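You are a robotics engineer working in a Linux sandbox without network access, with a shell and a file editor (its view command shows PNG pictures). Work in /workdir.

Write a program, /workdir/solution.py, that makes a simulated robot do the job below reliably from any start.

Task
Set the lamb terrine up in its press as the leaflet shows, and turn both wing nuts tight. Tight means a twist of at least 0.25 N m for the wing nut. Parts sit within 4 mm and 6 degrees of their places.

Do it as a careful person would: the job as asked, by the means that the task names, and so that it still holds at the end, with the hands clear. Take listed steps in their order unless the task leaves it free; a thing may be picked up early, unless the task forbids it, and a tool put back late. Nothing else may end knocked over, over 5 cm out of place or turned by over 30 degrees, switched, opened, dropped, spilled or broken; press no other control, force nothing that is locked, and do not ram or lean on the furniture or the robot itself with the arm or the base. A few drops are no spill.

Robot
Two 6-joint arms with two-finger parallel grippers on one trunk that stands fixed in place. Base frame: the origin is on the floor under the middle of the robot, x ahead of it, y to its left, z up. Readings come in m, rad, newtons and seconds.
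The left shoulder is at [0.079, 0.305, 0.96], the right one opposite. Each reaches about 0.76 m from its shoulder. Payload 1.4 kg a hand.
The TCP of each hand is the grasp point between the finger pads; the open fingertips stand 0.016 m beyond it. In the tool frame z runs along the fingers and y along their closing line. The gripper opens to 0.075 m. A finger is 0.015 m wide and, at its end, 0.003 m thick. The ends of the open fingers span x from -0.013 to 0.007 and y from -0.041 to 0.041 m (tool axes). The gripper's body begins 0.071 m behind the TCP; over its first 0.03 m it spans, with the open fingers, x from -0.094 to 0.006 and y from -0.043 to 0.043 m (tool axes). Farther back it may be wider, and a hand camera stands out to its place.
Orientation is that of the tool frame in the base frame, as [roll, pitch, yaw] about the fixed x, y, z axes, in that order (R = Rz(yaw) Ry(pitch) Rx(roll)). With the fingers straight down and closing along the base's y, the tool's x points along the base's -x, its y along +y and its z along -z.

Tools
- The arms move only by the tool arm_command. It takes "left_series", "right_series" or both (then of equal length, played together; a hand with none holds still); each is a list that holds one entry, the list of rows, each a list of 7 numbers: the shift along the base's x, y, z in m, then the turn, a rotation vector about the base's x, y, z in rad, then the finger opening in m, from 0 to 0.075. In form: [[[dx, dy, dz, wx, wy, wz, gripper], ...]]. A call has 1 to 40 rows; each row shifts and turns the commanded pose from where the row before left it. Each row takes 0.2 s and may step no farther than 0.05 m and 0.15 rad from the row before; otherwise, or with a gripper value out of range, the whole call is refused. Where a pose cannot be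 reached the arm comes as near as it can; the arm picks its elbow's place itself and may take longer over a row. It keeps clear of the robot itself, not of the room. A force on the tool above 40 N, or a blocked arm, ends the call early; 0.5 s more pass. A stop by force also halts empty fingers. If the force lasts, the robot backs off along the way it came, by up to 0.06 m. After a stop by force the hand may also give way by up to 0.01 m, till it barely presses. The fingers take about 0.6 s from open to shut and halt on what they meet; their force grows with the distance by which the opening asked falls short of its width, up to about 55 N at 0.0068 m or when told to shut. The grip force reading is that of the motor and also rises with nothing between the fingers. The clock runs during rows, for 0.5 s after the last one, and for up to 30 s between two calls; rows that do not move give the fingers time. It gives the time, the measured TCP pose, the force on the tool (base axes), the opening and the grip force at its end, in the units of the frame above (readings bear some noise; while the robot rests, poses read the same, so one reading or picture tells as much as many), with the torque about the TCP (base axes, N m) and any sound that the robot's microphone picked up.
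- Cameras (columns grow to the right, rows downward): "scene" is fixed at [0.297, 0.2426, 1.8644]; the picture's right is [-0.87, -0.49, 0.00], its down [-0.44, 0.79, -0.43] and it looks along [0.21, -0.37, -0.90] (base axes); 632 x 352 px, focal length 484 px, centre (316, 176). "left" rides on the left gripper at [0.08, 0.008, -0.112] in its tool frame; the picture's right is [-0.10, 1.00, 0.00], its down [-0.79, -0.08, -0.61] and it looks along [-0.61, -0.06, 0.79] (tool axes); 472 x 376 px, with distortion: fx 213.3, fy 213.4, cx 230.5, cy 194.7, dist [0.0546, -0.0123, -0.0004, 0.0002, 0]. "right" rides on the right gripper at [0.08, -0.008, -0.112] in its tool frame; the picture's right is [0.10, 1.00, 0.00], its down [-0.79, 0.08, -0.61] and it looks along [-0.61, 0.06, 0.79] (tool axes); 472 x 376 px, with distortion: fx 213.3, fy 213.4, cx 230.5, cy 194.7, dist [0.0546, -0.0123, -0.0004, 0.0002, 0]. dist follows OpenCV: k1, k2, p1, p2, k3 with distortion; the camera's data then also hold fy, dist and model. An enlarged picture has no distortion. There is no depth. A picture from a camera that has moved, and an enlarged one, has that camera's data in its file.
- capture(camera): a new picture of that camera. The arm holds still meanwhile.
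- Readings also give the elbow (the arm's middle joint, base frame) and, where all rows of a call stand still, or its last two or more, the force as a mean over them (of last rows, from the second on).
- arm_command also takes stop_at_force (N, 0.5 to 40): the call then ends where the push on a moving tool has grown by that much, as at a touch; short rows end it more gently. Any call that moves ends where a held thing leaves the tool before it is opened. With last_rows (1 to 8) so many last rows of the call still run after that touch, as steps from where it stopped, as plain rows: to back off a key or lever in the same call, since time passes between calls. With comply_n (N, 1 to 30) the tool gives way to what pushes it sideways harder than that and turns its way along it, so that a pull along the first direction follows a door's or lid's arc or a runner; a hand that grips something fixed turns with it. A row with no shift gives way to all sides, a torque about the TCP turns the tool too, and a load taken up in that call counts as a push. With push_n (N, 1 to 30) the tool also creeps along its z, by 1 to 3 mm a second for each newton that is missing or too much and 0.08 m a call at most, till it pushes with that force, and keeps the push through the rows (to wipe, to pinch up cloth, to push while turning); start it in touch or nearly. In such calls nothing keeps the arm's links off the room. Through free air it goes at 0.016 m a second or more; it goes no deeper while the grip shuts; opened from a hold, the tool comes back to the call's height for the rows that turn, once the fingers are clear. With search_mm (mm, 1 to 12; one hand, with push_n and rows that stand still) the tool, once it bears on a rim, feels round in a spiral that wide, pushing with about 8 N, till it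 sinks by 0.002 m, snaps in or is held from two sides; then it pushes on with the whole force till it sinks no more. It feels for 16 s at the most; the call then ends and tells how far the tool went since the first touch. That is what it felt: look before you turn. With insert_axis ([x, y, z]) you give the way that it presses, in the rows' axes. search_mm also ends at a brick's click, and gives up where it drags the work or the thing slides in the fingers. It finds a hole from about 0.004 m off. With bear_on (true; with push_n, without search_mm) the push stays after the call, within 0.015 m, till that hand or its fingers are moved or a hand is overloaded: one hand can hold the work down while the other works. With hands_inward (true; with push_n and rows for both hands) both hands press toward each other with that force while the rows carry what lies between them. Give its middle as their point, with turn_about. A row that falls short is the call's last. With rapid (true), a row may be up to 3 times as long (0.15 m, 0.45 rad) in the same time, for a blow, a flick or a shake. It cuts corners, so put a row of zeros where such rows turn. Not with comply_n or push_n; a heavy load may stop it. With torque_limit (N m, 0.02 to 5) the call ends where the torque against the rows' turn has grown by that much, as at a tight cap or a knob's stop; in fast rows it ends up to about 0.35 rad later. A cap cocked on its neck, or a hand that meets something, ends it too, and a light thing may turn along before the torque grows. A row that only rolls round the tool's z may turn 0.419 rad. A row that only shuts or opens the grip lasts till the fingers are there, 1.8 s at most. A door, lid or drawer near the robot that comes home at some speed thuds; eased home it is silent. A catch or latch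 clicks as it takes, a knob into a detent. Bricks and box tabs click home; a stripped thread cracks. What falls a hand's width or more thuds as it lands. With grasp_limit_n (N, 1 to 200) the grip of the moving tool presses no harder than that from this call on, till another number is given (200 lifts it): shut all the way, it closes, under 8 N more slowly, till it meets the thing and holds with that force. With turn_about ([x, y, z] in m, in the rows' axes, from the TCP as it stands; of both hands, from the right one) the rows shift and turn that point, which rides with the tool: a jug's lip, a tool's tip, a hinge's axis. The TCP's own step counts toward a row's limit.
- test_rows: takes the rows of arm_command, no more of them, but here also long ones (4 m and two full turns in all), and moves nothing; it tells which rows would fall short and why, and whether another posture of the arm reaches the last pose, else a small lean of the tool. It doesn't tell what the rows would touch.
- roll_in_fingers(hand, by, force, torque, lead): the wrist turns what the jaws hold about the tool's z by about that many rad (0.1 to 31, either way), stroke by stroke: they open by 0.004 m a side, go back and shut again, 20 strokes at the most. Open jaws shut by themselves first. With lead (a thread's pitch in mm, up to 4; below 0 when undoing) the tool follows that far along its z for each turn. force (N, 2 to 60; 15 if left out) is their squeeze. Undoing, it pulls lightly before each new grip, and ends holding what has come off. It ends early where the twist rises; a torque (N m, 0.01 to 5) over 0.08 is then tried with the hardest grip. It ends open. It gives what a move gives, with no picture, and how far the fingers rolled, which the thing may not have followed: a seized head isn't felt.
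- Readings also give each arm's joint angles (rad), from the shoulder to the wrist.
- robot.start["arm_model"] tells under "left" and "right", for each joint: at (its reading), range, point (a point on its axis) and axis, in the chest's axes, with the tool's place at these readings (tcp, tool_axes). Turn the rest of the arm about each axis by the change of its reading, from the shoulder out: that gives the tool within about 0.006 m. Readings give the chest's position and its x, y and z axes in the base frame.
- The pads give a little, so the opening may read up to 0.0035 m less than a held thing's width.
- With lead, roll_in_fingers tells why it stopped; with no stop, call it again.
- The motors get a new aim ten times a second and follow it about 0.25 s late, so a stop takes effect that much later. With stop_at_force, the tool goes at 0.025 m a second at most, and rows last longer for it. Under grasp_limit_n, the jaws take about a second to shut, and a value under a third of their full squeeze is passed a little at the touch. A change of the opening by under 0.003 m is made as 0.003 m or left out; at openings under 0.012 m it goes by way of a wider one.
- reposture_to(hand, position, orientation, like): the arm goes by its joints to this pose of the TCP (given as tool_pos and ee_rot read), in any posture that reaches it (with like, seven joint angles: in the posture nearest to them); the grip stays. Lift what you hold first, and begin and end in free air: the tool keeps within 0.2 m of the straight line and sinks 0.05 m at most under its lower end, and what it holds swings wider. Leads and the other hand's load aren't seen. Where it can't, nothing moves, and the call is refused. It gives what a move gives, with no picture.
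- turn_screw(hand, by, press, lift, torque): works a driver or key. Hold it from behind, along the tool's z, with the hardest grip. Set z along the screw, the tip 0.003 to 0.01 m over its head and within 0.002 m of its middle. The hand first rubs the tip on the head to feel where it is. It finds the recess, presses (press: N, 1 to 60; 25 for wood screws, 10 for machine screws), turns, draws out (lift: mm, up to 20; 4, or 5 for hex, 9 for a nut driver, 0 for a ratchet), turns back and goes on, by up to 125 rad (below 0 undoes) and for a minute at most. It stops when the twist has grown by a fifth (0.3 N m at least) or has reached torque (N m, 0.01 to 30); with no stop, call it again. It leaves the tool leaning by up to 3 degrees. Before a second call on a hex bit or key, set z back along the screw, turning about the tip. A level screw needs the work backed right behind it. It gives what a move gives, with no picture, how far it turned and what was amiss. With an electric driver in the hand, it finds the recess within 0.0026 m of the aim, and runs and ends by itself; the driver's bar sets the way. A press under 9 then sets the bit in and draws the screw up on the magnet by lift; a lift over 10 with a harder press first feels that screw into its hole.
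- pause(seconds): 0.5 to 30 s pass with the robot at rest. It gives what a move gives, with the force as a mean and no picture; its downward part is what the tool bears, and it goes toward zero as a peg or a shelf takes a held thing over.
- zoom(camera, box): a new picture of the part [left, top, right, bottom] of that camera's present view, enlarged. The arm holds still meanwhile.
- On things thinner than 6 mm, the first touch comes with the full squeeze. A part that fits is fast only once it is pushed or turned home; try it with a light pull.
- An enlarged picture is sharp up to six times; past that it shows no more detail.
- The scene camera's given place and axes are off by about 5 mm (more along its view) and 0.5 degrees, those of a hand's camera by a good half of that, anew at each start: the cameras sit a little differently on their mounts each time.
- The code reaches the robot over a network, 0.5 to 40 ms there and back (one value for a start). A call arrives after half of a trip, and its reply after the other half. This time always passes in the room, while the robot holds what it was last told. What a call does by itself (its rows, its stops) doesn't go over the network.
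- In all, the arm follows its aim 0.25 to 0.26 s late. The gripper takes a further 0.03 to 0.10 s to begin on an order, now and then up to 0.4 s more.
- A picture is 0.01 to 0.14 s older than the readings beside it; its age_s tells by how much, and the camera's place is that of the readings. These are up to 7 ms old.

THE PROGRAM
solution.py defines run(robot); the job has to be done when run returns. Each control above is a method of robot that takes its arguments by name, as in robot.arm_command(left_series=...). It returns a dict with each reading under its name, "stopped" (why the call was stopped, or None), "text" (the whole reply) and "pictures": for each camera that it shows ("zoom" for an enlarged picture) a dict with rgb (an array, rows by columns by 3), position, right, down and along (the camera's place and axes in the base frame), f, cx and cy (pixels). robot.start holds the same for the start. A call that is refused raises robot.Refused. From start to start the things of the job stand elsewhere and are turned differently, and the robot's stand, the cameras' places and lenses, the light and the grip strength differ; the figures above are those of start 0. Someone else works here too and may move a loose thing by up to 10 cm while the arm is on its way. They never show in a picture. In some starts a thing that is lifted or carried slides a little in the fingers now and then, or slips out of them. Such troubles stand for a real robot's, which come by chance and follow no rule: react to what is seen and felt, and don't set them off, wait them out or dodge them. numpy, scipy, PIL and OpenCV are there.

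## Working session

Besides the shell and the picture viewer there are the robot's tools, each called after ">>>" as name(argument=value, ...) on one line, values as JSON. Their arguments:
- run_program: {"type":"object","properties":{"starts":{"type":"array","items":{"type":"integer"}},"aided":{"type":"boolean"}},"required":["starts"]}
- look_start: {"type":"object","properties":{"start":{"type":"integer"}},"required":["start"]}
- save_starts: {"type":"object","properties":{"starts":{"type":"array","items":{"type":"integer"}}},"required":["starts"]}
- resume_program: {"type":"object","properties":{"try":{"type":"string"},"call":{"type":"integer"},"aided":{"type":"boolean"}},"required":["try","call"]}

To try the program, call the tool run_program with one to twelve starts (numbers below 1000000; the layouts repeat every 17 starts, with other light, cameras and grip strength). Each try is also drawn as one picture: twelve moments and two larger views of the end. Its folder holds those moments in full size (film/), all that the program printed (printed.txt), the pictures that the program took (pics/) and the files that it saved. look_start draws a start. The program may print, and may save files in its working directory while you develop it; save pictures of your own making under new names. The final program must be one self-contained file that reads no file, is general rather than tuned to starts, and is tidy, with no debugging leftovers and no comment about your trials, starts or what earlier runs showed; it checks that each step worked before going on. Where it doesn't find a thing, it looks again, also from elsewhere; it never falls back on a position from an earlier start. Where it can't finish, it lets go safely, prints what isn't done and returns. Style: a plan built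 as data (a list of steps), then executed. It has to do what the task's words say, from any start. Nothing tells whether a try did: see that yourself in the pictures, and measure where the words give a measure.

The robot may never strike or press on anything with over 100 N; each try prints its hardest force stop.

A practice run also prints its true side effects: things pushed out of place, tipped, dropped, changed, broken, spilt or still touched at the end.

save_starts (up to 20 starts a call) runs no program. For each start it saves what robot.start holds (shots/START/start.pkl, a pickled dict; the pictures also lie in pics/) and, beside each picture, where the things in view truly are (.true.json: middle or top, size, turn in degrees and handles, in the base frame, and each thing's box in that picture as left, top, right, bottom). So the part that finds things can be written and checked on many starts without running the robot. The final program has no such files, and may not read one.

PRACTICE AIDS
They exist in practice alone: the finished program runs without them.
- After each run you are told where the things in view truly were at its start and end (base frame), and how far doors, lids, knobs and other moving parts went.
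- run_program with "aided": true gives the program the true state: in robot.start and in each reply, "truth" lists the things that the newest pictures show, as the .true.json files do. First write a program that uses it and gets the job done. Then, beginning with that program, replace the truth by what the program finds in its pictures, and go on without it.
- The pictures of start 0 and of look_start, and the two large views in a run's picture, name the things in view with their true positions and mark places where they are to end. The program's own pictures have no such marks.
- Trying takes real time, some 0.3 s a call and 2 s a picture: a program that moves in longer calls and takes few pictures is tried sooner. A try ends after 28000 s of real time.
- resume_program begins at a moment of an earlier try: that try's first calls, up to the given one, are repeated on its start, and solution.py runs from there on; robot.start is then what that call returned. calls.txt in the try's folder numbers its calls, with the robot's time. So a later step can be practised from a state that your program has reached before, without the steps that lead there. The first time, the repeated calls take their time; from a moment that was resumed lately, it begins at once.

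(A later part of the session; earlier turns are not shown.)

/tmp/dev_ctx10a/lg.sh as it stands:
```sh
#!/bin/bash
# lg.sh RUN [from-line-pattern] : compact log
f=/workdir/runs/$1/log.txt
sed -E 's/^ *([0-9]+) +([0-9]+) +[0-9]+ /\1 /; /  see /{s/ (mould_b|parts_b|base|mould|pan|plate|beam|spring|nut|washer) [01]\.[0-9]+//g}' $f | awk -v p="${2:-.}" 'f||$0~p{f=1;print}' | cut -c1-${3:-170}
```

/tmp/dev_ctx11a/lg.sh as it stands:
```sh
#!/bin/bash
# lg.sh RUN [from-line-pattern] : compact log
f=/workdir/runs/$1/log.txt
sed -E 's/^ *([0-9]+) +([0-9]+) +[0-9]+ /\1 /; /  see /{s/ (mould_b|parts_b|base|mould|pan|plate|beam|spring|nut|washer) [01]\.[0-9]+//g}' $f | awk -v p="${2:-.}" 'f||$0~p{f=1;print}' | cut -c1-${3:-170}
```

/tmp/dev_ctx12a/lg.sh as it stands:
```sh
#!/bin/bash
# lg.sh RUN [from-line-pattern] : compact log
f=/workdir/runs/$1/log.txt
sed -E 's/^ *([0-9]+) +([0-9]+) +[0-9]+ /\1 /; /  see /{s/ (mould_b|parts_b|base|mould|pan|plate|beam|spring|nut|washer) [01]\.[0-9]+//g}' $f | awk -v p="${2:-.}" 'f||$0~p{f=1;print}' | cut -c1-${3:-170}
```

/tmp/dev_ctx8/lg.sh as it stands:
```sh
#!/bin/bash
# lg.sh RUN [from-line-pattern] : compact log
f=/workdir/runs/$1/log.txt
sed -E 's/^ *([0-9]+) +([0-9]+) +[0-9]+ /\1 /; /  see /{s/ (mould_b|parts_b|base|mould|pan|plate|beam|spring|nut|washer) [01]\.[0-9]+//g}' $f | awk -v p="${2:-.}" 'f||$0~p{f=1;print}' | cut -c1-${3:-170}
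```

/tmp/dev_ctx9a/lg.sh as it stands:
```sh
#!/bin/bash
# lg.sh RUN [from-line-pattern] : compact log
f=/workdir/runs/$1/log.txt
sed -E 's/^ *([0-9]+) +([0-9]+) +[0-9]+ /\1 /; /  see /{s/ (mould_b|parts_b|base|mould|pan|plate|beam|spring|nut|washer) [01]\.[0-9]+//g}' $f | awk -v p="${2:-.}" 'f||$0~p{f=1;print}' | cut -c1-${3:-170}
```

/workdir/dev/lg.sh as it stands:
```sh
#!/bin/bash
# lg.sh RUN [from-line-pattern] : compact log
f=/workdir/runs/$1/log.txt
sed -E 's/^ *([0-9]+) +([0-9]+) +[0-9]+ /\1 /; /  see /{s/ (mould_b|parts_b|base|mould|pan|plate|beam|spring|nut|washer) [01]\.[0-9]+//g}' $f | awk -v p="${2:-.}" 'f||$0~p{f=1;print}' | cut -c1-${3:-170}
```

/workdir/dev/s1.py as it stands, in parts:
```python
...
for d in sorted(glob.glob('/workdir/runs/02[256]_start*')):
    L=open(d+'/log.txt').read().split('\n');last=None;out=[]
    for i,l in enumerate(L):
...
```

>>> run_program(starts=[71,73,80,82,83,84,70,76,77,64], aided=true)

```text
start 71: the program ran to its end; ended at 1222 s after 949 calls; force stops 0; side effects: none; picture: runs/028_start71/film.png
truly, at the start (base frame, m): press base middle [0.571, -0.006, 0.816], turned -86.0 degrees; drip pan middle [0.413, 0.216, 0.748], turned -91.0 degrees; terrine mould middle [0.299, 0.223, 0.77], turned -91.0 degrees; pressing plate middle [0.356, 0.075, 0.758], turned -1.0 degrees; press beam middle [0.433, -0.125, 0.748], turned -90.0 degrees; press spring middle [0.46, 0.086, 0.755], turned -121.0 degrees; thick washer middle [0.365, -0.16, 0.749], turned 90.0 degrees; press spring middle [0.349, -0.064, 0.755], turned 33.0 degrees; thick washer middle [0.365, -0.22, 0.749], turned 90.0 degrees; wing nut middle [0.244, 0.002, 0.74], turned 90.0 degrees; wing nut middle [0.315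, -0.008, 0.748], turned -50.0 degrees; mould board middle [0.358, 0.177, 0.735], turned -91.0 degrees; press parts board middle [0.365, -0.125, 0.743], turned -90.0 degrees; mixing wheel middle [0.292, 0.375, 0.754], turned 90.0 degrees; sealing ring middle [0.377, 0.375, 0.75], turned 90.0 degrees; shaker beaker middle [0.48, 0.37, 0.796], turned -90.0 degrees
truly, at the end (base frame, m): press base middle [0.317, 0.185, 0.826], turned -92.0 degrees; drip pan middle [0.316, 0.184, 0.773], turned -92.0 degrees; terrine mould middle [0.316, 0.183, 0.799], turned -92.0 degrees; pressing plate middle [0.316, 0.184, 0.834], turned -92.0 degrees; press beam middle [0.316, 0.184, 0.86], turned -92.0 degrees; press spring middle [0.32, 0.293, 0.883], turned -70.0 degrees; thick washer middle [0.32, 0.292, 0.899], turned 109.0 degrees; press spring middle [0.313, 0.077, 0.883], turned 37.0 degrees; thick washer middle [0.313, 0.076, 0.899], turned 18.0 degrees; wing nut middle [0.32, 0.292, 0.911], turned -10.0 degrees; wing nut middle [0.314, 0.077, 0.918], turned -49.0 degrees; spout cap middle [0.292, 0.46, 0.748], turned 90.0 degrees; goat cheese round middle [0.267, 0.673, 0.748], turned 90.0 degrees; mixing wheel middle [0.292, 0.375, 0.754], turned 90.0 degrees; shaker lid middle [0.377, 0.468, 0.766], turned 90.0 degrees; drying board middle [0.337, 0.42, 0.739], turned -90.0 degrees

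start 73: the program ran to its end; ended at 1719 s after 1189 calls; force stops 0; side effects: none; picture: runs/028_start73/film.png
truly, at the start (base frame, m): press base middle [0.568, -0.168, 0.816], turned -90.0 degrees; drip pan middle [0.416, 0.165, 0.748], turned -89.0 degrees; terrine mould middle [0.278, 0.162, 0.77], turned 88.0 degrees; pressing plate middle [0.362, 0.022, 0.758], turned 1.0 degrees; press beam middle [0.448, -0.177, 0.748], turned -90.0 degrees; press spring middle [0.39, -0.058, 0.755], turned 63.0 degrees; thick washer middle [0.38, -0.212, 0.749], turned 90.0 degrees; press spring middle [0.504, -0.009, 0.745], turned -79.0 degrees; thick washer middle [0.38, -0.272, 0.749], turned 90.0 degrees; wing nut middle [0.277, -0.027, 0.74], turned 21.0 degrees; wing nut middle [0.267, -0.287, 0.739], turned -18.0 degrees; mould board middle [0.361, 0.124, 0.735], turned -89.0 degrees; press parts board middle [0.38, -0.177, 0.743], turned -90.0 degrees; tea towel middle [0.388, -0.479, 0.759], its own corners [[0.537, -0.434, 0.737], [0.4, -0.457, 0.737], [0.268, -0.553, 0.748], [0.359, -0.492, 0.788]], 19% lying open; wooden tray middle [0.41, -0.455, 0.747], turned -90.0 degrees; mixing wheel middle [0.292, 0.325, 0.754], turned 90.0 degrees
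truly, at the end (base frame, m): press base middle [0.406, 0.124, 0.826], turned -96.0 degrees; drip pan middle [0.405, 0.123, 0.773], turned -96.0 degrees; terrine mould middle [0.407, 0.124, 0.799], turned -97.0 degrees; pressing plate middle [0.406, 0.124, 0.834], turned 84.0 degrees; press beam middle [0.406, 0.124, 0.86], turned -96.0 degrees; press spring middle [0.394, 0.017, 0.882], turned 42.0 degrees; thick washer middle [0.419, 0.231, 0.899], turned 114.0 degrees; press spring middle [0.418, 0.23, 0.882], turned -4.0 degrees; thick washer middle [0.394, 0.017, 0.899], turned 5.0 degrees; wing nut middle [0.418, 0.231, 0.911], turned 40.0 degrees; wing nut middle [0.394, 0.017, 0.911], turned 29.0 degrees; goat cheese round middle [0.267, 0.623, 0.748], turned 90.0 degrees; spout cap middle [0.292, 0.41, 0.748], turned 90.0 degrees; mixing wheel middle [0.292, 0.325, 0.754], turned 90.0 degrees; shaker lid middle [0.377, 0.418, 0.766], turned 90.0 degrees; tea towel middle [0.388, -0.479, 0.759], its own corners [[0.537, -0.434, 0.737], [0.4, -0.457, 0.737], [0.268, -0.553, 0.748], [0.359, -0.492, 0.788]], 19% lying open

start 80: the program ran to its end; ended at 1679 s after 1114 calls; force stops 0; side effects: none; picture: runs/028_start80/film.png
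truly, at the start (base frame, m): press base middle [0.582, 0.051, 0.816], turned 94.0 degrees; drip pan middle [0.42, 0.215, 0.748], turned -90.0 degrees; terrine mould middle [0.305, 0.22, 0.77], turned -90.0 degrees; pressing plate middle [0.365, 0.073, 0.758], turned 0.0 degrees; press beam middle [0.433, -0.125, 0.748], turned -90.0 degrees; press spring middle [0.422, 0.023, 0.745], turned 95.0 degrees; thick washer middle [0.365, -0.16, 0.749], turned 90.0 degrees; press spring middle [0.367, -0.016, 0.755], turned -99.0 degrees; thick washer middle [0.365, -0.22, 0.749], turned 90.0 degrees; wing nut middle [0.293, -0.1, 0.748], turned 151.0 degrees; wing nut middle [0.309, -0.243, 0.748], turned 124.0 degrees; press parts board middle [0.365, -0.125, 0.743], turned -90.0 degrees; mould board middle [0.365, 0.175, 0.735], turned -90.0 degrees; tea towel middle [0.388, -0.429, 0.759], its own corners [[0.537, -0.384, 0.737], [0.4, -0.407, 0.737], [0.268, -0.503, 0.748], [0.359, -0.442, 0.788]], 19% lying open; wooden tray middle [0.41, -0.405, 0.747], turned -90.0 degrees; mixing wheel middle [0.292, 0.375, 0.754], turned 90.0 degrees
truly, at the end (base frame, m): press base middle [0.41, 0.176, 0.826], turned 90.0 degrees; drip pan middle [0.411, 0.177, 0.773], turned -90.0 degrees; terrine mould middle [0.411, 0.178, 0.799], turned -90.0 degrees; pressing plate middle [0.411, 0.177, 0.834], turned -89.0 degrees; press beam middle [0.41, 0.177, 0.86], turned -90.0 degrees; press spring middle [0.411, 0.284, 0.883], turned -39.0 degrees; thick washer middle [0.411, 0.285, 0.899], turned 131.0 degrees; press spring middle [0.409, 0.069, 0.882], turned -81.0 degrees; thick washer middle [0.41, 0.069, 0.899], turned -87.0 degrees; wing nut middle [0.411, 0.284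, 0.911], turned 15.0 degrees; wing nut middle [0.41, 0.068, 0.911], turned 22.0 degrees; spout cap middle [0.292, 0.46, 0.748], turned 90.0 degrees; goat cheese round middle [0.267, 0.673, 0.748], turned 90.0 degrees; mixing wheel middle [0.292, 0.375, 0.754], turned 90.0 degrees; shaker lid middle [0.377, 0.468, 0.766], turned 90.0 degrees; drying board middle [0.337, 0.42, 0.739], turned -90.0 degrees

start 82: the program ran to its end; ended at 2235 s after 1750 calls; force stops 0; side effects: none; picture: runs/028_start82/film.png
truly, at the start (base frame, m): press base middle [0.684, 0.163, 0.816], turned -81.0 degrees; drip pan middle [0.52, 0.215, 0.748], turned -90.0 degrees; terrine mould middle [0.405, 0.22, 0.77], turned -90.0 degrees; pressing plate middle [0.465, 0.073, 0.758], turned 0.0 degrees; press beam middle [0.533, -0.125, 0.748], turned -90.0 degrees; press spring middle [0.596, -0.042, 0.745], turned -11.0 degrees; thick washer middle [0.465, -0.16, 0.749], turned 90.0 degrees; press spring middle [0.467, 0.028, 0.744], turned 129.0 degrees; thick washer middle [0.465, -0.22, 0.749], turned 90.0 degrees; wing nut middle [0.426, -0.24, 0.748], turned -105.0 degrees; wing nut middle [0.385, -0.1, 0.748], turned 139.0 degrees; mould board middle [0.465, 0.175, 0.735], turned -90.0 degrees; press parts board middle [0.465, -0.125, 0.743], turned -90.0 degrees; mixing wheel middle [0.392, 0.375, 0.754], turned 90.0 degrees; sealing ring middle [0.477, 0.375, 0.75], turned 90.0 degrees; drying board middle [0.437, 0.42, 0.739], turned -90.0 degrees
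truly, at the end (base frame, m): press base middle [0.384, 0.172, 0.824], turned -92.0 degrees; drip pan middle [0.386, 0.172, 0.771], turned -92.0 degrees; terrine mould middle [0.383, 0.171, 0.797], turned -92.0 degrees; pressing plate middle [0.381, 0.17, 0.832], turned -91.0 degrees; press beam middle [0.382, 0.172, 0.858], turned 88.0 degrees; press spring middle [0.384, 0.28, 0.881], turned 15.0 degrees; thick washer middle [0.383, 0.281, 0.898], turned 126.0 degrees; press spring middle [0.378, 0.065, 0.881], turned -104.0 degrees; thick washer middle [0.378, 0.065, 0.898], turned 46.0 degrees; wing nut middle [0.377, 0.064, 0.916], turned -41.0 degrees; wing nut middle [0.383, 0.28, 0.911], turned 180.0 degrees; mixing wheel middle [0.392, 0.375, 0.754], turned 90.0 degrees; sealing ring middle [0.477, 0.375, 0.75], turned 90.0 degrees; mould board middle [0.466, 0.175, 0.735], turned -90.0 degrees; drying board middle [0.437, 0.42, 0.739], turned -90.0 degrees; spout cap middle [0.392, 0.46, 0.748], turned 90.0 degrees

start 83: the program ran to its end; ended at 1670 s after 1114 calls; force stops 0; side effects: none; picture: runs/028_start83/film.png
truly, at the start (base frame, m): press base middle [0.674, -0.13, 0.816], turned -95.0 degrees; drip pan middle [0.588, 0.095, 0.747], turned -172.0 degrees; terrine mould middle [0.411, 0.067, 0.77], turned -89.0 degrees; pressing plate middle [0.474, -0.079, 0.758], turned 1.0 degrees; press beam middle [0.533, -0.284, 0.748], turned -90.0 degrees; press spring middle [0.455, -0.151, 0.755], turned 3.0 degrees; thick washer middle [0.465, -0.319, 0.749], turned 90.0 degrees; press spring middle [0.492, -0.231, 0.755], turned -172.0 degrees; thick washer middle [0.465, -0.379, 0.749], turned 90.0 degrees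; wing nut middle [0.405, -0.272, 0.748], turned 82.0 degrees; wing nut middle [0.411, -0.386, 0.748], turned -99.0 degrees; spout cap middle [0.392, 0.31, 0.748], turned 90.0 degrees; shaker lid middle [0.477, 0.318, 0.766], turned 90.0 degrees; goat cheese round middle [0.367, 0.523, 0.748], turned 90.0 degrees; mixing wheel middle [0.392, 0.225, 0.754], turned 90.0 degrees; drying board middle [0.437, 0.27, 0.739], turned -90.0 degrees
truly, at the end (base frame, m): press base middle [0.391, 0.027, 0.824], turned -91.0 degrees; drip pan middle [0.393, 0.027, 0.771], turned 89.0 degrees; terrine mould middle [0.39, 0.028, 0.797], turned -91.0 degrees; pressing plate middle [0.39, 0.028, 0.832], turned 89.0 degrees; press beam middle [0.389, 0.028, 0.858], turned -91.0 degrees; press spring middle [0.39, 0.135, 0.881], turned 126.0 degrees; thick washer middle [0.39, 0.135, 0.897], turned 154.0 degrees; thick washer middle [0.386, -0.08, 0.897], turned 153.0 degrees; wing nut middle [0.389, 0.135, 0.909], turned 67.0 degrees; wing nut middle [0.386, -0.081, 0.909], turned 129.0 degrees; goat cheese round middle [0.367, 0.523, 0.748], turned 90.0 degrees; topping board middle [0.367, 0.715, 0.735], turned -90.0 degrees; spout cap middle [0.392, 0.31, 0.748], turned 90.0 degrees

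start 84: the program ran to its end; ended at 1616 s after 1071 calls; force stops 0; side effects: none; picture: runs/028_start84/film.png
truly, at the start (base frame, m): press base middle [0.627, 0.117, 0.816], turned -88.0 degrees; drip pan middle [0.47, 0.265, 0.748], turned -90.0 degrees; terrine mould middle [0.355, 0.27, 0.77], turned -90.0 degrees; pressing plate middle [0.415, 0.123, 0.758], turned 0.0 degrees; press beam middle [0.298, 0.047, 0.745], turned 91.0 degrees; press spring middle [0.544, 0.09, 0.739], turned 75.0 degrees; thick washer middle [0.415, -0.11, 0.749], turned 90.0 degrees; press spring middle [0.479, 0.034, 0.755], turned -28.0 degrees; thick washer middle [0.415, -0.17, 0.749], turned 90.0 degrees; wing nut middle [0.365, 0.015, 0.748], turned 13.0 degrees; wing nut middle [0.302, -0.178, 0.738], turned 7.0 degrees; mould board middle [0.415, 0.225, 0.735], turned -90.0 degrees; press parts board middle [0.415, -0.075, 0.743], turned -90.0 degrees; tea towel middle [0.438, -0.379, 0.759], its own corners [[0.587, -0.334, 0.737], [0.45, -0.357, 0.737], [0.318, -0.453, 0.748], [0.409, -0.392, 0.788]], 19% lying open; wooden tray middle [0.46, -0.355, 0.747], turned -90.0 degrees; mixing wheel middle [0.342, 0.425, 0.754], turned 90.0 degrees
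truly, at the end (base frame, m): press base middle [0.458, 0.226, 0.826], turned -91.0 degrees; drip pan middle [0.458, 0.226, 0.773], turned -91.0 degrees; terrine mould middle [0.457, 0.226, 0.799], turned -91.0 degrees; pressing plate middle [0.458, 0.227, 0.834], turned -91.0 degrees; press beam middle [0.459, 0.227, 0.86], turned -91.0 degrees; press spring middle [0.456, 0.118, 0.882], turned -158.0 degrees; thick washer middle [0.461, 0.334, 0.899], turned 127.0 degrees; press spring middle [0.46, 0.334, 0.883], turned -28.0 degrees; thick washer middle [0.457, 0.118, 0.899], turned 129.0 degrees; wing nut middle [0.46, 0.334, 0.911], turned -35.0 degrees; wing nut middle [0.456, 0.118, 0.911], turned 63.0 degrees; spout cap middle [0.342, 0.51, 0.748], turned 90.0 degrees; mixing wheel middle [0.342, 0.425, 0.754], turned 90.0 degrees; goat cheese round middle [0.317, 0.723, 0.748], turned 90.0 degrees; drying board middle [0.387, 0.47, 0.739], turned -90.0 degrees; shaker lid middle [0.427, 0.518, 0.766], turned 90.0 degrees

start 70: the program ran to its end; ended at 1658 s after 1088 calls; force stops 0; side effects: none; picture: runs/028_start70/film.png
truly, at the start (base frame, m): press base middle [0.625, -0.158, 0.816], turned -93.0 degrees; drip pan middle [0.47, 0.165, 0.748], turned -90.0 degrees; terrine mould middle [0.355, 0.17, 0.77], turned -90.0 degrees; pressing plate middle [0.415, 0.024, 0.758], turned 0.0 degrees; press beam middle [0.483, -0.175, 0.748], turned -90.0 degrees; press spring middle [0.401, -0.02, 0.745], turned -56.0 degrees; thick washer middle [0.415, -0.21, 0.749], turned 90.0 degrees; press spring middle [0.415, -0.145, 0.755], turned 90.0 degrees; thick washer middle [0.415, -0.27, 0.749], turned 90.0 degrees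; wing nut middle [0.307, -0.17, 0.739], turned 10.0 degrees; wing nut middle [0.372, -0.185, 0.748], turned -55.0 degrees; spout cap middle [0.342, 0.41, 0.748], turned 90.0 degrees; mixing wheel middle [0.342, 0.325, 0.754], turned 90.0 degrees; shaker lid middle [0.427, 0.418, 0.766], turned 90.0 degrees; drying board middle [0.387, 0.37, 0.739], turned -90.0 degrees; sealing ring middle [0.427, 0.325, 0.75], turned 90.0 degrees
truly, at the end (base frame, m): press base middle [0.373, 0.122, 0.826], turned -94.0 degrees; drip pan middle [0.373, 0.121, 0.773], turned -94.0 degrees; terrine mould middle [0.374, 0.121, 0.799], turned -94.0 degrees; pressing plate middle [0.374, 0.12, 0.834], turned -94.0 degrees; press beam middle [0.372, 0.121, 0.86], turned -94.0 degrees; thick washer middle [0.38, 0.229, 0.899], turned 121.0 degrees; press spring middle [0.364, 0.014, 0.883], turned 102.0 degrees; thick washer middle [0.364, 0.014, 0.899], turned 137.0 degrees; wing nut middle [0.38, 0.23, 0.911], turned 72.0 degrees; wing nut middle [0.365, 0.014, 0.911], turned -145.0 degrees; spout cap middle [0.342, 0.41, 0.748], turned 90.0 degrees; mixing wheel middle [0.342, 0.325, 0.754], turned 90.0 degrees; shaker lid middle [0.427, 0.418, 0.766], turned 90.0 degrees; drying board middle [0.387, 0.37, 0.739], turned -90.0 degrees; tea towel middle [0.438, -0.479, 0.759], its own corners [[0.587, -0.434, 0.737], [0.45, -0.457, 0.737], [0.318, -0.553, 0.748], [0.409, -0.492, 0.788]], 19% lying open

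start 76: the program ran to its end; ended at 1734 s after 1176 calls; force stops 0; side effects: none; picture: runs/028_start76/film.png
truly, at the start (base frame, m): press base middle [0.635, 0.047, 0.816], turned -92.0 degrees; drip pan middle [0.463, 0.206, 0.748], turned -95.0 degrees; terrine mould middle [0.327, 0.217, 0.77], turned -98.0 degrees; pressing plate middle [0.397, 0.069, 0.758], turned -5.0 degrees; press beam middle [0.483, -0.125, 0.748], turned -90.0 degrees; press spring middle [0.543, -0.106, 0.739], turned 87.0 degrees; thick washer middle [0.415, -0.16, 0.749], turned 90.0 degrees; press spring middle [0.443, -0.072, 0.755], turned 2.0 degrees; thick washer middle [0.415, -0.22, 0.749], turned 90.0 degrees; wing nut middle [0.377, -0.096, 0.748], turned 86.0 degrees; wing nut middle [0.306, -0.025, 0.739], turned 81.0 degrees; mould board middle [0.405, 0.171, 0.735], turned -95.0 degrees; press parts board middle [0.415, -0.125, 0.743], turned -90.0 degrees; mixing wheel middle [0.342, 0.375, 0.754], turned 90.0 degrees; sealing ring middle [0.427, 0.375, 0.75], turned 90.0 degrees; shaker beaker middle [0.53, 0.37, 0.796], turned -90.0 degrees
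truly, at the end (base frame, m): press base middle [0.426, 0.168, 0.826], turned -99.0 degrees; drip pan middle [0.427, 0.167, 0.773], turned 81.0 degrees; terrine mould middle [0.426, 0.166, 0.799], turned 82.0 degrees; pressing plate middle [0.426, 0.166, 0.834], turned 82.0 degrees; press beam middle [0.426, 0.169, 0.86], turned -99.0 degrees; thick washer middle [0.443, 0.275, 0.899], turned 118.0 degrees; press spring middle [0.442, 0.275, 0.882], turned 38.0 degrees; thick washer middle [0.41, 0.062, 0.899], turned 166.0 degrees; wing nut middle [0.41, 0.062, 0.911], turned 57.0 degrees; wing nut middle [0.443, 0.275, 0.911], turned 67.0 degrees; spout cap middle [0.342, 0.46, 0.748], turned 90.0 degrees; mixing wheel middle [0.342, 0.375, 0.754], turned 90.0 degrees; drying board middle [0.387, 0.42, 0.739], turned -90.0 degrees; shaker lid middle [0.427, 0.468, 0.766], turned 90.0 degrees; tea towel middle [0.438, -0.429, 0.759], its own corners [[0.587, -0.384, 0.737], [0.45, -0.407, 0.737], [0.318, -0.503, 0.748], [0.409, -0.442, 0.788]], 19% lying open; sealing ring middle [0.427, 0.375, 0.75], turned 90.0 degrees

start 77: the program ran to its end; ended at 1727 s after 1151 calls; force stops 0; side effects: none; picture: runs/028_start77/film.png
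truly, at the start (base frame, m): press base middle [0.752, 0.087, 0.816], turned -91.0 degrees; drip pan middle [0.574, 0.204, 0.748], turned -91.0 degrees; terrine mould middle [0.434, 0.217, 0.77], turned 117.0 degrees; pressing plate middle [0.516, 0.064, 0.758], turned -1.0 degrees; press beam middle [0.583, -0.125, 0.748], turned -90.0 degrees; press spring middle [0.534, -0.054, 0.755], turned 46.0 degrees; thick washer middle [0.515, -0.16, 0.749], turned 90.0 degrees; press spring middle [0.643, -0.051, 0.739], turned -85.0 degrees; thick washer middle [0.515, -0.22, 0.749], turned 90.0 degrees; wing nut middle [0.454, -0.163, 0.748], turned 109.0 degrees; wing nut middle [0.434, -0.231, 0.748], turned -103.0 degrees; press parts board middle [0.515, -0.125, 0.743], turned -90.0 degrees; mould board middle [0.518, 0.166, 0.735], turned -91.0 degrees; mixing wheel middle [0.442, 0.375, 0.754], turned 90.0 degrees; tea towel middle [0.538, -0.429, 0.759], its own corners [[0.687, -0.384, 0.737], [0.55, -0.407, 0.737], [0.418, -0.503, 0.748], [0.509, -0.442, 0.788]], 19% lying open; wooden tray middle [0.56, -0.405, 0.747], turned -90.0 degrees
truly, at the end (base frame, m): press base middle [0.436, 0.185, 0.824], turned -94.0 degrees; drip pan middle [0.437, 0.185, 0.771], turned -94.0 degrees; terrine mould middle [0.435, 0.185, 0.797], turned 86.0 degrees; pressing plate middle [0.434, 0.185, 0.832], turned -94.0 degrees; press beam middle [0.434, 0.186, 0.858], turned -95.0 degrees; press spring middle [0.425, 0.078, 0.881], turned 85.0 degrees; thick washer middle [0.44, 0.293, 0.897], turned 102.0 degrees; press spring middle [0.442, 0.293, 0.881], turned 100.0 degrees; thick washer middle [0.424, 0.078, 0.897], turned 121.0 degrees; wing nut middle [0.44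, 0.293, 0.909], turned 71.0 degrees; wing nut middle [0.424, 0.077, 0.909], turned 56.0 degrees; spout cap middle [0.442, 0.46, 0.748], turned 90.0 degrees

start 64: the program ran to its end; ended at 1509 s after 1000 calls; force stops 0; side effects: none; picture: runs/028_start64/film.png
truly, at the start (base frame, m): press base middle [0.63, 0.08, 0.816], turned 97.0 degrees; drip pan middle [0.464, 0.222, 0.748], turned -90.0 degrees; terrine mould middle [0.349, 0.226, 0.77], turned -90.0 degrees; pressing plate middle [0.409, 0.08, 0.758], turned 0.0 degrees; press beam middle [0.483, -0.125, 0.748], turned -90.0 degrees; press spring middle [0.512, 0.107, 0.755], turned -112.0 degrees; thick washer middle [0.415, -0.16, 0.749], turned 90.0 degrees; press spring middle [0.51, 0.026, 0.744], turned 44.0 degrees; thick washer middle [0.415, -0.22, 0.749], turned 90.0 degrees; wing nut middle [0.527, -0.118, 0.738], turned 90.0 degrees; wing nut middle [0.367, -0.075, 0.748], turned -91.0 degrees; spout cap middle [0.342, 0.46, 0.748], turned 90.0 degrees; mixing wheel middle [0.342, 0.375, 0.754], turned 90.0 degrees; shaker lid middle [0.427, 0.468, 0.766], turned 90.0 degrees; drying board middle [0.387, 0.42, 0.739], turned -90.0 degrees; sealing ring middle [0.427, 0.375, 0.75], turned 90.0 degrees
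truly, at the end (base frame, m): press base middle [0.37, 0.185, 0.826], turned 89.0 degrees; drip pan middle [0.371, 0.186, 0.773], turned -91.0 degrees; terrine mould middle [0.37, 0.186, 0.799], turned -92.0 degrees; pressing plate middle [0.371, 0.186, 0.834], turned -91.0 degrees; press beam middle [0.37, 0.186, 0.86], turned -92.0 degrees; press spring middle [0.372, 0.293, 0.882], turned 52.0 degrees; thick washer middle [0.373, 0.293, 0.899], turned 123.0 degrees; press spring middle [0.368, 0.078, 0.883], turned 136.0 degrees; thick washer middle [0.367, 0.077, 0.899], turned 47.0 degrees; wing nut middle [0.368, 0.077, 0.911], turned 46.0 degrees; wing nut middle [0.373, 0.293, 0.911], turned 67.0 degrees; spout cap middle [0.342, 0.46, 0.748], turned 90.0 degrees; mixing wheel middle [0.342, 0.375, 0.754], turned 90.0 degrees; drying board middle [0.387, 0.42, 0.739], turned -90.0 degrees; shaker lid middle [0.427, 0.468, 0.766], turned 90.0 degrees; tea towel middle [0.438, -0.429, 0.759], its own corners [[0.588, -0.383, 0.737], [0.45, -0.407, 0.737], [0.318, -0.503, 0.748], [0.409, -0.442, 0.788]], 19% lying open
```

```bash
cd /workdir/runs; grep -H -E "PRINT|END|DONE" 028_*/log.txt | sed 's/\/log.txt//' | cut -c1-170
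```

```text
028_start64:1000  1509  3484 DONE [('s base', [370, 185, 826]), ('ip pan', [371, 186, 773]), (' mould', [370, 186, 799]), (' plate', [371, 186, 834]), ('s beam', [370, 18
028_start70:1088  1658  3666 DONE [('s base', [373, 122, 826]), ('ip pan', [373, 121, 773]), (' mould', [374, 121, 799]), (' plate', [374, 120, 834]), ('s beam', [372, 12
028_start71: 676   825  1825 PRINT start the second wing nut: a move was stopped: stopped in row 7 (left hand): the held thing left the tool; the commanded pose is now th
028_start71: 843  1114  2606 PRINT run the wing nuts down: the nut doesn't show on its post 
028_start71: 877  1153  2686 PRINT run the wing nuts down: the nut doesn't show on its post 
028_start71: 900  1172  2719 PRINT run the wing nuts down: the nut doesn't show on its post 
028_start71: 923  1192  2752 PRINT run the wing nuts down: the nut doesn't show on its post 
028_start71: 946  1212  2779 PRINT run the wing nuts down: the nut doesn't show on its post 
028_start71: 946  1212  2779 PRINT Not done: run the wing nuts down; turn both wing nuts tight 
028_start71: 949  1222  2787 NOT DONE [('s base', [317, 185, 826]), ('ip pan', [316, 184, 773]), (' mould', [316, 183, 799]), (' plate', [316, 184, 834]), ('s beam', [316
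028_start73: 633   748  1587 PRINT start the first wing nut: a move was stopped: stopped in row 7 (left hand): the held thing left the tool; the commanded pose is now the
028_start73: 780   987  2078 PRINT start the second wing nut: a move was stopped: stopped in row 8 (left hand): the held thing left the tool; the commanded pose is now th
028_start73:1189  1719  3966 DONE [('s base', [406, 124, 826]), ('ip pan', [405, 123, 773]), (' mould', [407, 124, 799]), (' plate', [406, 124, 834]), ('s beam', [406, 12
028_start76: 334   417   911 PRINT lay the pressing plate on the terrine: the plate doesn't sit in its place 
028_start76:1176  1734  4080 DONE [('s base', [426, 168, 826]), ('ip pan', [427, 167, 773]), (' mould', [426, 166, 799]), (' plate', [426, 166, 834]), ('s beam', [426, 16
028_start77: 310   419   869 PRINT lay the pressing plate on the terrine: a move was stopped: stopped in row 7 (left hand): the held thing left the tool; the commanded po
028_start77:1151  1727  3851 DONE [('s base', [436, 185, 824]), ('ip pan', [437, 185, 771]), (' mould', [435, 185, 797]), (' plate', [434, 185, 832]), ('s beam', [434, 18
028_start80:1114  1679  3970 DONE [('s base', [410, 176, 826]), ('ip pan', [411, 177, 773]), (' mould', [411, 178, 799]), (' plate', [411, 177, 834]), ('s beam', [410, 17
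028_start82: 392   493  1004 PRINT lay the beam over the posts: the beam doesn't sit in its place 
028_start82: 636   790  1761 PRINT put the first spring on: the spring doesn't go in 
028_start82: 855  1061  2497 PRINT put the first spring on: the spring doesn't go in 
028_start82:1059  1306  2971 PRINT put the second spring on: the spring doesn't go in 
028_start82:1231  1494  3476 PRINT put the second spring on: the spring doesn't go in 
028_start82:1750  2235  5402 END SystemExit('wall')
028_start83:  67    99   258 PRINT stand the base within reach: the nut can't be put down as it is held 
028_start83: 223   322   719 PRINT stand the base within reach: the base isn't where it was put 
028_start83: 741   951  1968 PRINT start the second wing nut: the fingers missed the nut 
028_start83:1114  1670  3745 DONE [('s base', [391, 27, 824]), ('ip pan', [393, 27, 771]), (' mould', [390, 28, 797]), (' plate', [390, 28, 832]), ('s beam', [389, 28, 85
028_start84:  60    92   260 PRINT stand the base within reach: a move was stopped: stopped in row 8 (left hand): the held thing left the tool; the commanded pose is now 
028_start84:1071  1616  3621 DONE [('s base', [458, 226, 826]), ('ip pan', [458, 226, 773]), (' mould', [457, 226, 799]), (' plate', [458, 227, 834]), ('s beam', [459, 22
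```

```bash
cd /workdir/dev; ./lg.sh ../runs/028_start71 "" 170 | awk '$1>=735 && $1<=880' | grep -vE "settle|misfit|TEXT|STATE|bear|shut|free" | awk '{if($0~/wind/ && ++w>3 && $1<815)next; print}' | cut -c1-150 | head -70
```

```text
748   rub True 12 10.9(from 10.9) 11.1(0,1) 10.9(1,-1) 11.2(-4,3) 10.9(2,-1) 10.9(-2,-1) 11.2(-0,-1) 10.8(-2,-1) 11.1(0,-0) 10.7(0,-2) 10.8(-4,5) 9.8(
748   feel_in None 39 13.9(-0,0) 11.3(-0,0) 11.0(-1,0) 11.0(-0,0) 10.9(-0,-0) 11.1(0,1) 11.2(-4,3) 10.9(2,-1) 11.2(-0,-1) 10.8(-2,-1) 10.7(0,-2) 10.8(
750   wind 180 off 2.2 1.3 -0.5 yaw 1.8 M [-0.48 -0.53  0.06] F [-1.  0. -0.] lag7 -0.028 gap 41.5 h 7.8
752 let_go left
755   see 172 left f1050 z2.9 *nut 0.36(3 -2 -1|0/0)
756   see 173 left f945 z2.1 *nut 0.71(3 -2 -2|0/0)
756 STEP run the wing nuts down 0
756 turn_nut nut 10
759   see 174 left f359 z5.1 *base 0.66(2 1 -1|0/0)
760   see 175 left f900 z4.5 *nut 0.81(2 2 1|0/0)
762   see 176 left f773 z4.8 *nut 0.81(2 2 1|0/0)
766   wind 32 off 0.1 -0.8 -0.8 yaw 1.6 M [-0.09 -0.74  0.08] F [-0.  0. -0.] lag7 -0.023 gap 41.8 h 7.2
769   wind -180 off 1.9 -1.4 0.8 yaw -0.6 M [-0.04  0.03 -0.06] F [3. 1. 0.] lag7 0.004 gap 65.8 h 7.1
770   see 177 left f747 z1.7 *nut 0.84(2 2 0|0/0)
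778   see 178 left f745 z1.2 *nut 0.85(2 2 1|0/0)
785   see 179 left f745 z1.5 *nut 0.83(2 2 1|0/0)
792   see 180 left f740 z1.2 *nut 0.84(2 2 1|0/0)
800   see 181 left f745 z0.9 *nut 0.85(2 2 1|0/0)
808   see 182 left f748 z1.3 *nut 0.85(2 2 0|0/0)
815   wind -180 off 4.0 -0.1 0.6 yaw -0.7 M [-0.01 -0.03 -0.04] F [3. 0. 1.] lag7 0.012 gap 65.8 h 3.3
816   see 183 left f745 z1.3 *nut 0.85(2 2 1|0/0)
819   wind 179 off 0.0 0.0 0.5 yaw 0.9 M [0.1  0.32 0.1 ] F [ 5. -2.  2.] lag7 0.006 gap 41.8 h 3.3
822   wind -180 off 3.6 0.6 0.1 yaw -0.6 M [ 0.02  0.04 -0.05] F [4. 1. 1.] lag7 0.013 gap 65.8 h 2.7
823   see 184 left f741 z1.4 *nut 0.84(2 2 1|0/0)
826   wind 180 off -0.0 0.2 0.4 yaw 1.7 M [-0.04 -0.67  0.05] F [ 0. -2.  0.] lag7 -0.007 gap 41.8 h 2.7
829   wind -180 off 3.9 0.5 0.3 yaw -0.6 M [-0.04  0.02 -0.04] F [ 2. -0. -1.] lag7 0.011 gap 65.8 h 2.1
830   see 185 left f740 z1.5 *nut 0.84(2 2 0|0/0)
833   wind 181 off 0.2 0.9 0.4 yaw 1.5 M [ 0.   -0.68  0.1 ] F [ 1. -1. -3.] lag7 -0.002 gap 41.8 h 2.1
836 turn_nut nut 10
838 RESYNC left [-16.  -4.  19.  -7.   3.  19.] moved [-0. -1.  1.  0. -0.  0.] 
840   see 186 left f355 z4.4 *base 0.66(2 -0 -0|0/0)
841   see 187 left f1030 z2.1 *nut 0.39(3 -3 -1|0/0)
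842   see 188 left f895 z2.3 *nut 0.36(3 -3 0|0/0)
843   see 189 left f1085 z1.6 *nut 0.39(3 -3 -1|0/0)
843   see 190 left f1085 z2.1 *nut 0.30(3 -3 -1|0/0)
843   see 191 left f1085 z2.0 *nut 0.25(3 -3 -1|0/0)
843   see 192 left f1085 z1.8 *nut 0.23(3 -3 -1|0/0)
843   see 193 left f1085 z1.9 *nut 0.21(3 -3 -1|0/0)
843   see 194 left f1085 z1.6 *nut 0.25(3 -3 -1|0/0)
843   see 195 left f1085 z1.8 *nut 0.25(3 -3 -1|0/0)
843   see 196 left f1085 z1.6 *nut 0.23(3 -3 -1|0/0)
843   see 197 left f1085 z1.8 *nut 0.27(3 -3 -1|0/0)
843   see 198 left f1085 z1.6 *nut 0.31(3 -3 -2|0/0)
843   see 199 left f1085 z1.6 *nut 0.34(3 -3 -1|0/0)
843 PRINT run the wing nuts down: the nut doesn't show on its post 
843 STEP run the wing nuts down 1
860   see 200 scene f1614 z3.6
860   see 201 scene f1614 z3.5
860 turn_nut nut 1
863   see 202 left f367 z3.9 *base 0.93(2 0 -0|0/0)
864   see 203 left f891 z1.9 *nut 0.83(1 1 1|0/0)
866   see 204 left f756 z1.7 *nut 0.83(1 2 1|0/0)
869   wind 180 off 0.6 -0.2 0.4 yaw 1.1 M [-0.18 -0.68  0.05] F [-0. -0.  0.] lag7 -0.024 gap 41.8 h 1.5
872 turn_nut nut 10
874   see 205 left f374 z3.4 *base 0.60(2 0 -0|0/0)
875   see 206 left f990 z2.0 *nut 0.37(3 -2 -1|0/0)
876   see 207 left f857 z2.0 *nut 0.36(3 -2 -1|0/0)
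877   see 208 left f1052 z1.9 *nut 0.38(3 -2 -1|0/0)
877   see 209 left f1052 z1.9 *nut 0.34(3 -2 -1|0/0)
877   see 210 left f1052 z1.9 *nut 0.28(3 -2 -1|0/0)
877   see 211 left f1052 z1.9 *nut 0.20(3 -2 -1|0/0)
877   see 212 left f1052 z2.0 *nut 0.22(3 -2 -1|0/0)
877   see 213 left f1052 z1.8 *nut 0.23(3 -2 -1|0/0)
877   see 214 left f1052 z1.9 *nut 0.22(3 -2 -1|0/0)
877   see 215 left f1052 z1.8 *nut 0.24(3 -2 -1|0/0)
877   see 216 left f1052 z1.8 *nut 0.30(3 -2 -2|1/0)
877   see 217 left f1052 z1.9 *nut 0.25(3 -2 -1|0/0)
877   see 218 left f1052 z1.7 *nut 0.36(3 -2 -1|0/0)
877 PRINT run the wing nuts down: the nut doesn't show on its post 
877 STEP run the wing nuts down 2
```

```bash
cd /workdir/dev; ./lg.sh ../runs/028_start82 "" 260 | awk '$1>=335 && $1<=860' | grep -E "STEP|PRINT|->|insert|feel_in|slide_down|rub|misfit beam|\*spring|\*base|\*beam|shut" | head -80
```

```text
335   see 93 scene f1465 z1.2 *beam 0.71(4 5 -1|1/1)
336   see 94 right f1276 z0.5 *beam 0.91(3 6 -0|1/1)
337   see 95 right f305 z1.9 *beam 0.76(3 6 -1|1/1)
365   rub True 12 58.2(from 59.3) 59.3(2,0) 59.2(-2,-4) 58.4(-1,0) 60.1(1,-5) 59.0(-2,1) 60.6(2,-5) 59.3(-4,3) 60.4(1,-1) 59.5(-1,-0) 59.9(4,1) 56.5(0,4) 54.4(1,6) 54.4(1,6)
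373   feel_in None 65 68.1(1,-1) 65.1(-0,0) 62.3(-0,0) 59.7(0,-1) 59.3(2,0) 60.1(1,-5) 59.3(-4,3) 59.9(4,1) 54.4(1,6) 49.0(2,5) 46.0(2,5) 43.9(2,6)
374   see 96 scene f1484 z2.6 *beam 0.73(3 6 0|1/1)
375   see 97 right f1278 z0.6 *beam 0.88(3 6 0|1/1)
376   see 98 right f298 z2.6 *beam 0.75(3 6 1|2/1)
386   slide_down True 11 44.0(1,5) 38.3(2,5) 37.6(2,4) 34.5(2,4) 30.6(2,4) 26.3(2,4) 22.2(2,3) 17.9(2,4) 14.1(2,4) 10.4(2,4) 7.0(3,3)
388   slide_down True 3 7.0(3,3) 2.7(2,3) 1.2(4,3)
392   see 99 right f403 z3.1 *beam 0.69(4 7 -0|2/3)
392   misfit beam 5.3
392 PRINT lay the beam over the posts: the beam doesn't sit in its place 
392 STEP lay the beam over the posts 1
407   misfit beam 6.1
410   see 102 left f321 z4.0 *beam 0.77(4 8 -0|1/3)
411   misfit beam 6.1
411    -> left lean 1 w30 [386 181 871 t179 y88] to [390 175 852 t1 y88]
414   see 103 left f315 z3.0 *beam 0.71(4 8 -0|1/3)
416   see 104 left f576 z2.8 *beam 0.85(4 8 -0|1/3)
419   see 105 left f492 z2.2 *beam 0.92(4 8 -0|1/3)
420   shut [29.4]
422   see 106 scene f1416 z2.6 *beam 0.78(3 5 -0|1/2)
423   see 107 left f273 z4.3 *beam 0.96(3 6 -0|2/2)
423 insert beam 0
426   see 108 left f320 z3.7 *base 0.79(6 5 -0|1/3)
427   see 109 scene f1416 z2.8 *beam 0.77(4 4 2|1/2)
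428   see 110 left f278 z3.0 *beam 0.89(4 4 1|1/2)
430   see 111 scene f1449 z2.8 *beam 0.74(3 4 1|1/2)
431   see 112 left f638 z3.1 *beam 0.97(3 5 1|1/2)
432   see 113 left f1218 z0.3 *beam 1.00(3 5 1|2/2)
435   see 114 scene f1466 z2.3 *beam 0.75(3 5 0|1/2)
436   see 115 left f659 z2.2 *beam 0.97(3 6 0|1/2)
437   see 116 left f1296 z0.1 *beam 0.99(3 6 0|1/2)
467   rub True 20 60.4(from 60.5) 60.5(5,-4) 60.5(-4,-2) 60.5(1,0) 60.4(-2,0) 60.3(1,3) 60.5(3,-4) 60.2(-1,3) 60.4(1,-1) 60.4(-2,2) 60.3(2,-3) 60.4(-2,1) 60.2(3,1) 60.6(-2,-5) 60.3(-1,1) 60.4(-1,-3) 60.5(-1,2) 60.3(5,-2) 60.5(-4,1) 60.1(4,-2) 56.0(-1,6) 56.0(-
477   feel_in None 77 63.9(0,0) 60.4(-1,-0) 60.5(-0,-1) 60.5(1,0) 60.2(-1,3) 60.3(2,-3) 60.3(-1,1) 60.3(5,-2) 56.0(-1,6) 48.3(-0,6) 46.8(-0,6) 42.4(-1,6)
478   see 117 scene f1494 z2.0 *beam 0.76(3 5 1|1/2)
479   see 118 left f635 z2.6 *beam 0.99(3 5 1|2/2)
480   see 119 left f1280 z0.4 *beam 0.98(3 5 2|2/2)
489   slide_down True 10 43.2(-0,4) 37.7(0,5) 34.2(0,5) 29.9(0,5) 26.0(-0,5) 22.5(0,5) 19.4(0,4) 14.8(0,4) 11.7(1,3) 7.7(1,4)
491   slide_down True 3 7.7(1,4) 4.4(1,4) 1.7(1,3)
495   see 120 left f309 z3.9 *beam 0.73(4 5 -1|2/3)
495   misfit beam 2.8
495 STEP put the first spring on 0
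498   see 121 left f1279 z2.4 *spring 0.65(3 6 1|113/67)
500   see 122 left f1161 z1.0 *spring 0.62(3 2 3|90/67)
506   see 123 right f1296 z1.7 *spring 0.30(3 3 3|90/67)
508   see 124 right f1087 z1.4 *spring 0.74(0 4 3|85/67)
508    -> right lean 30 w18 [470 24 754 t150 y87] to [393 284 869 t1 y88]
511   see 125 right f1202 z1.6 *spring 0.64(2 5 1|73/67)
513   see 126 right f1096 z2.2 *spring 0.65(2 5 1|73/67)
516   see 127 right f1021 z1.5 *spring 0.71(2 5 1|73/67)
521   shut [17.0]
523   see 128 right f990 z1.9 *spring 0.79(3 4 0|73/67)
523 insert spring 1
527   see 129 right f221 z3.4 *base 0.46(6 5 -1|1/3)
528   see 130 right f221 z2.2 *base 0.49(6 5 -1|1/3)
529   see 131 right f1021 z2.5 *spring 0.60(10 8 3|179/176)
531   see 132 right f745 z2.6 *spring 0.62(11 9 3|178/175)
535   see 133 right f903 z2.0 *spring 0.67(10 10 3|178/174)
570   rub False 26 46.6(from 47.3) 46.1(4,-4) 45.2(-6,2) 45.8(0,-2) 45.2(-2,-1) 45.5(-1,3) 45.5(0,-1) 45.6(-1,3) 45.8(3,-2) 46.0(-1,5) 46.1(3,-1) 46.1(0,5) 46.2(3,-1) 45.2(-2,2) 46.1(4,-2) 45.2(-2,1) 45.7(1,-0) 44.9(-2,-0) 45.6(-1,0) 45.3(-1,-3) 45.8(-3,4) 45.
570   feel_in None 62 47.5(-0,-0) 47.7(-0,0) 45.2(-6,2) 45.5(-1,3) 45.8(3,-2) 46.1(0,5) 46.1(4,-2) 44.9(-2,-0) 45.8(-3,4) 46.0(6,-3) 45.9(-4,1) 45.9(-4,1)
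571   see 134 right f1086 z2.5 *spring 0.68(11 9 3|178/174)
574   see 135 right f791 z1.4 *spring 0.70(11 11 5|178/173)
577   see 136 right f910 z1.8 *spring 0.71(11 11 6|179/173)
589   rub True 4 47.9(from 48.9) 47.8(3,1) 46.8(3,-2) 47.3(1,4) 44.9(3,-1) 44.9(3,-1)
599   rub True 8 45.1(from 47.8) 45.3(3,-2) 44.8(5,-1) 44.4(5,-3) 44.4(4,1) 43.7(5,-2) 43.9(-1,5) 44.4(6,-2) 26.2(-12,6) 26.2(-12,6)
599   feel_in None 40 49.2(1,-0) 49.0(1,0) 48.7(1,0) 47.8(3,1) 47.3(1,4) 44.9(3,-1) 45.3(3,-2) 44.4(5,-3) 43.7(5,-2) 44.4(6,-2) 26.2(-12,6)
600   see 137 right f1104 z2.2 *spring 0.67(9 14 5|179/171)
603   see 138 right f793 z2.9 *spring 0.67(9 15 8|178/173)
607   see 139 right f887 z1.8 *spring 0.65(11 15 7|178/173)
620   rub True 5 46.6(from 47.3) 46.4(8,-4) 45.3(-0,-2) 45.5(1,0) 45.2(-1,-2) 18.1(-10,8) 18.1(-10,8)
620   feel_in None 24 49.4(1,0) 49.5(1,-0) 47.8(0,-1) 47.8(1,-0) 47.7(1,-0) 47.6(1,-0) 47.3(1,-1) 46.4(8,-4) 45.3(-0,-2) 45.5(1,0) 45.2(-1,-2) 18.1(-10,8) 18.1(-10,8)
621   see 140 right f1134 z1.6 *spring 0.71(12 15 6|178/169)
624   see 141 right f803 z3.2 *spring 0.62(15 12 8|178/173)
627   see 142 right f897 z1.6 *spring 0.68(16 13 7|179/172)
635   feel_in None 13 48.6(0,-1) 47.5(1,-0) 47.5(1,-0) 47.2(1,-0) 47.2(1,-0) 47.2(1,-0) 47.2(1,-0) 47.1(1,-1) 47.1(1,-1) 47.2(1,-0) 47.2(1,-0) 20.4(-8,4) 20.4(-8,4)
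636   see 143 right f1147 z1.1 *spring 0.73(17 14 6|178/169)
636 PRINT put the first spring on: the spring doesn't go in 
636 STEP put the first spring on 1
```

```bash
cd /workdir/runs; python - <<'E'
import cv2,numpy as np
def sheet(fs,cols,w,h,out):
    M=np.zeros((-(-len(fs)//cols)*h,cols*w,3),np.uint8)
    for k,f in enumerate(fs):M[k//cols*h:k//cols*h+h,k%cols*w:k%cols*w+w]=cv2.resize(cv2.imread(f),(w,h),interpolation=cv2.INTER_AREA)
    cv2.imwrite(out,M)
sheet(['028_start71/see%03d.jpg'%n for n in (173,185,186,187,205,206)],3,520,414,'/tmp/a.png')
sheet(['028_start82/see%03d.jpg'%n for n in (99,120,129,130,131,133,134,136,139)],3,520,414,'/tmp/b.png')
E
```

```text
(no output)
```

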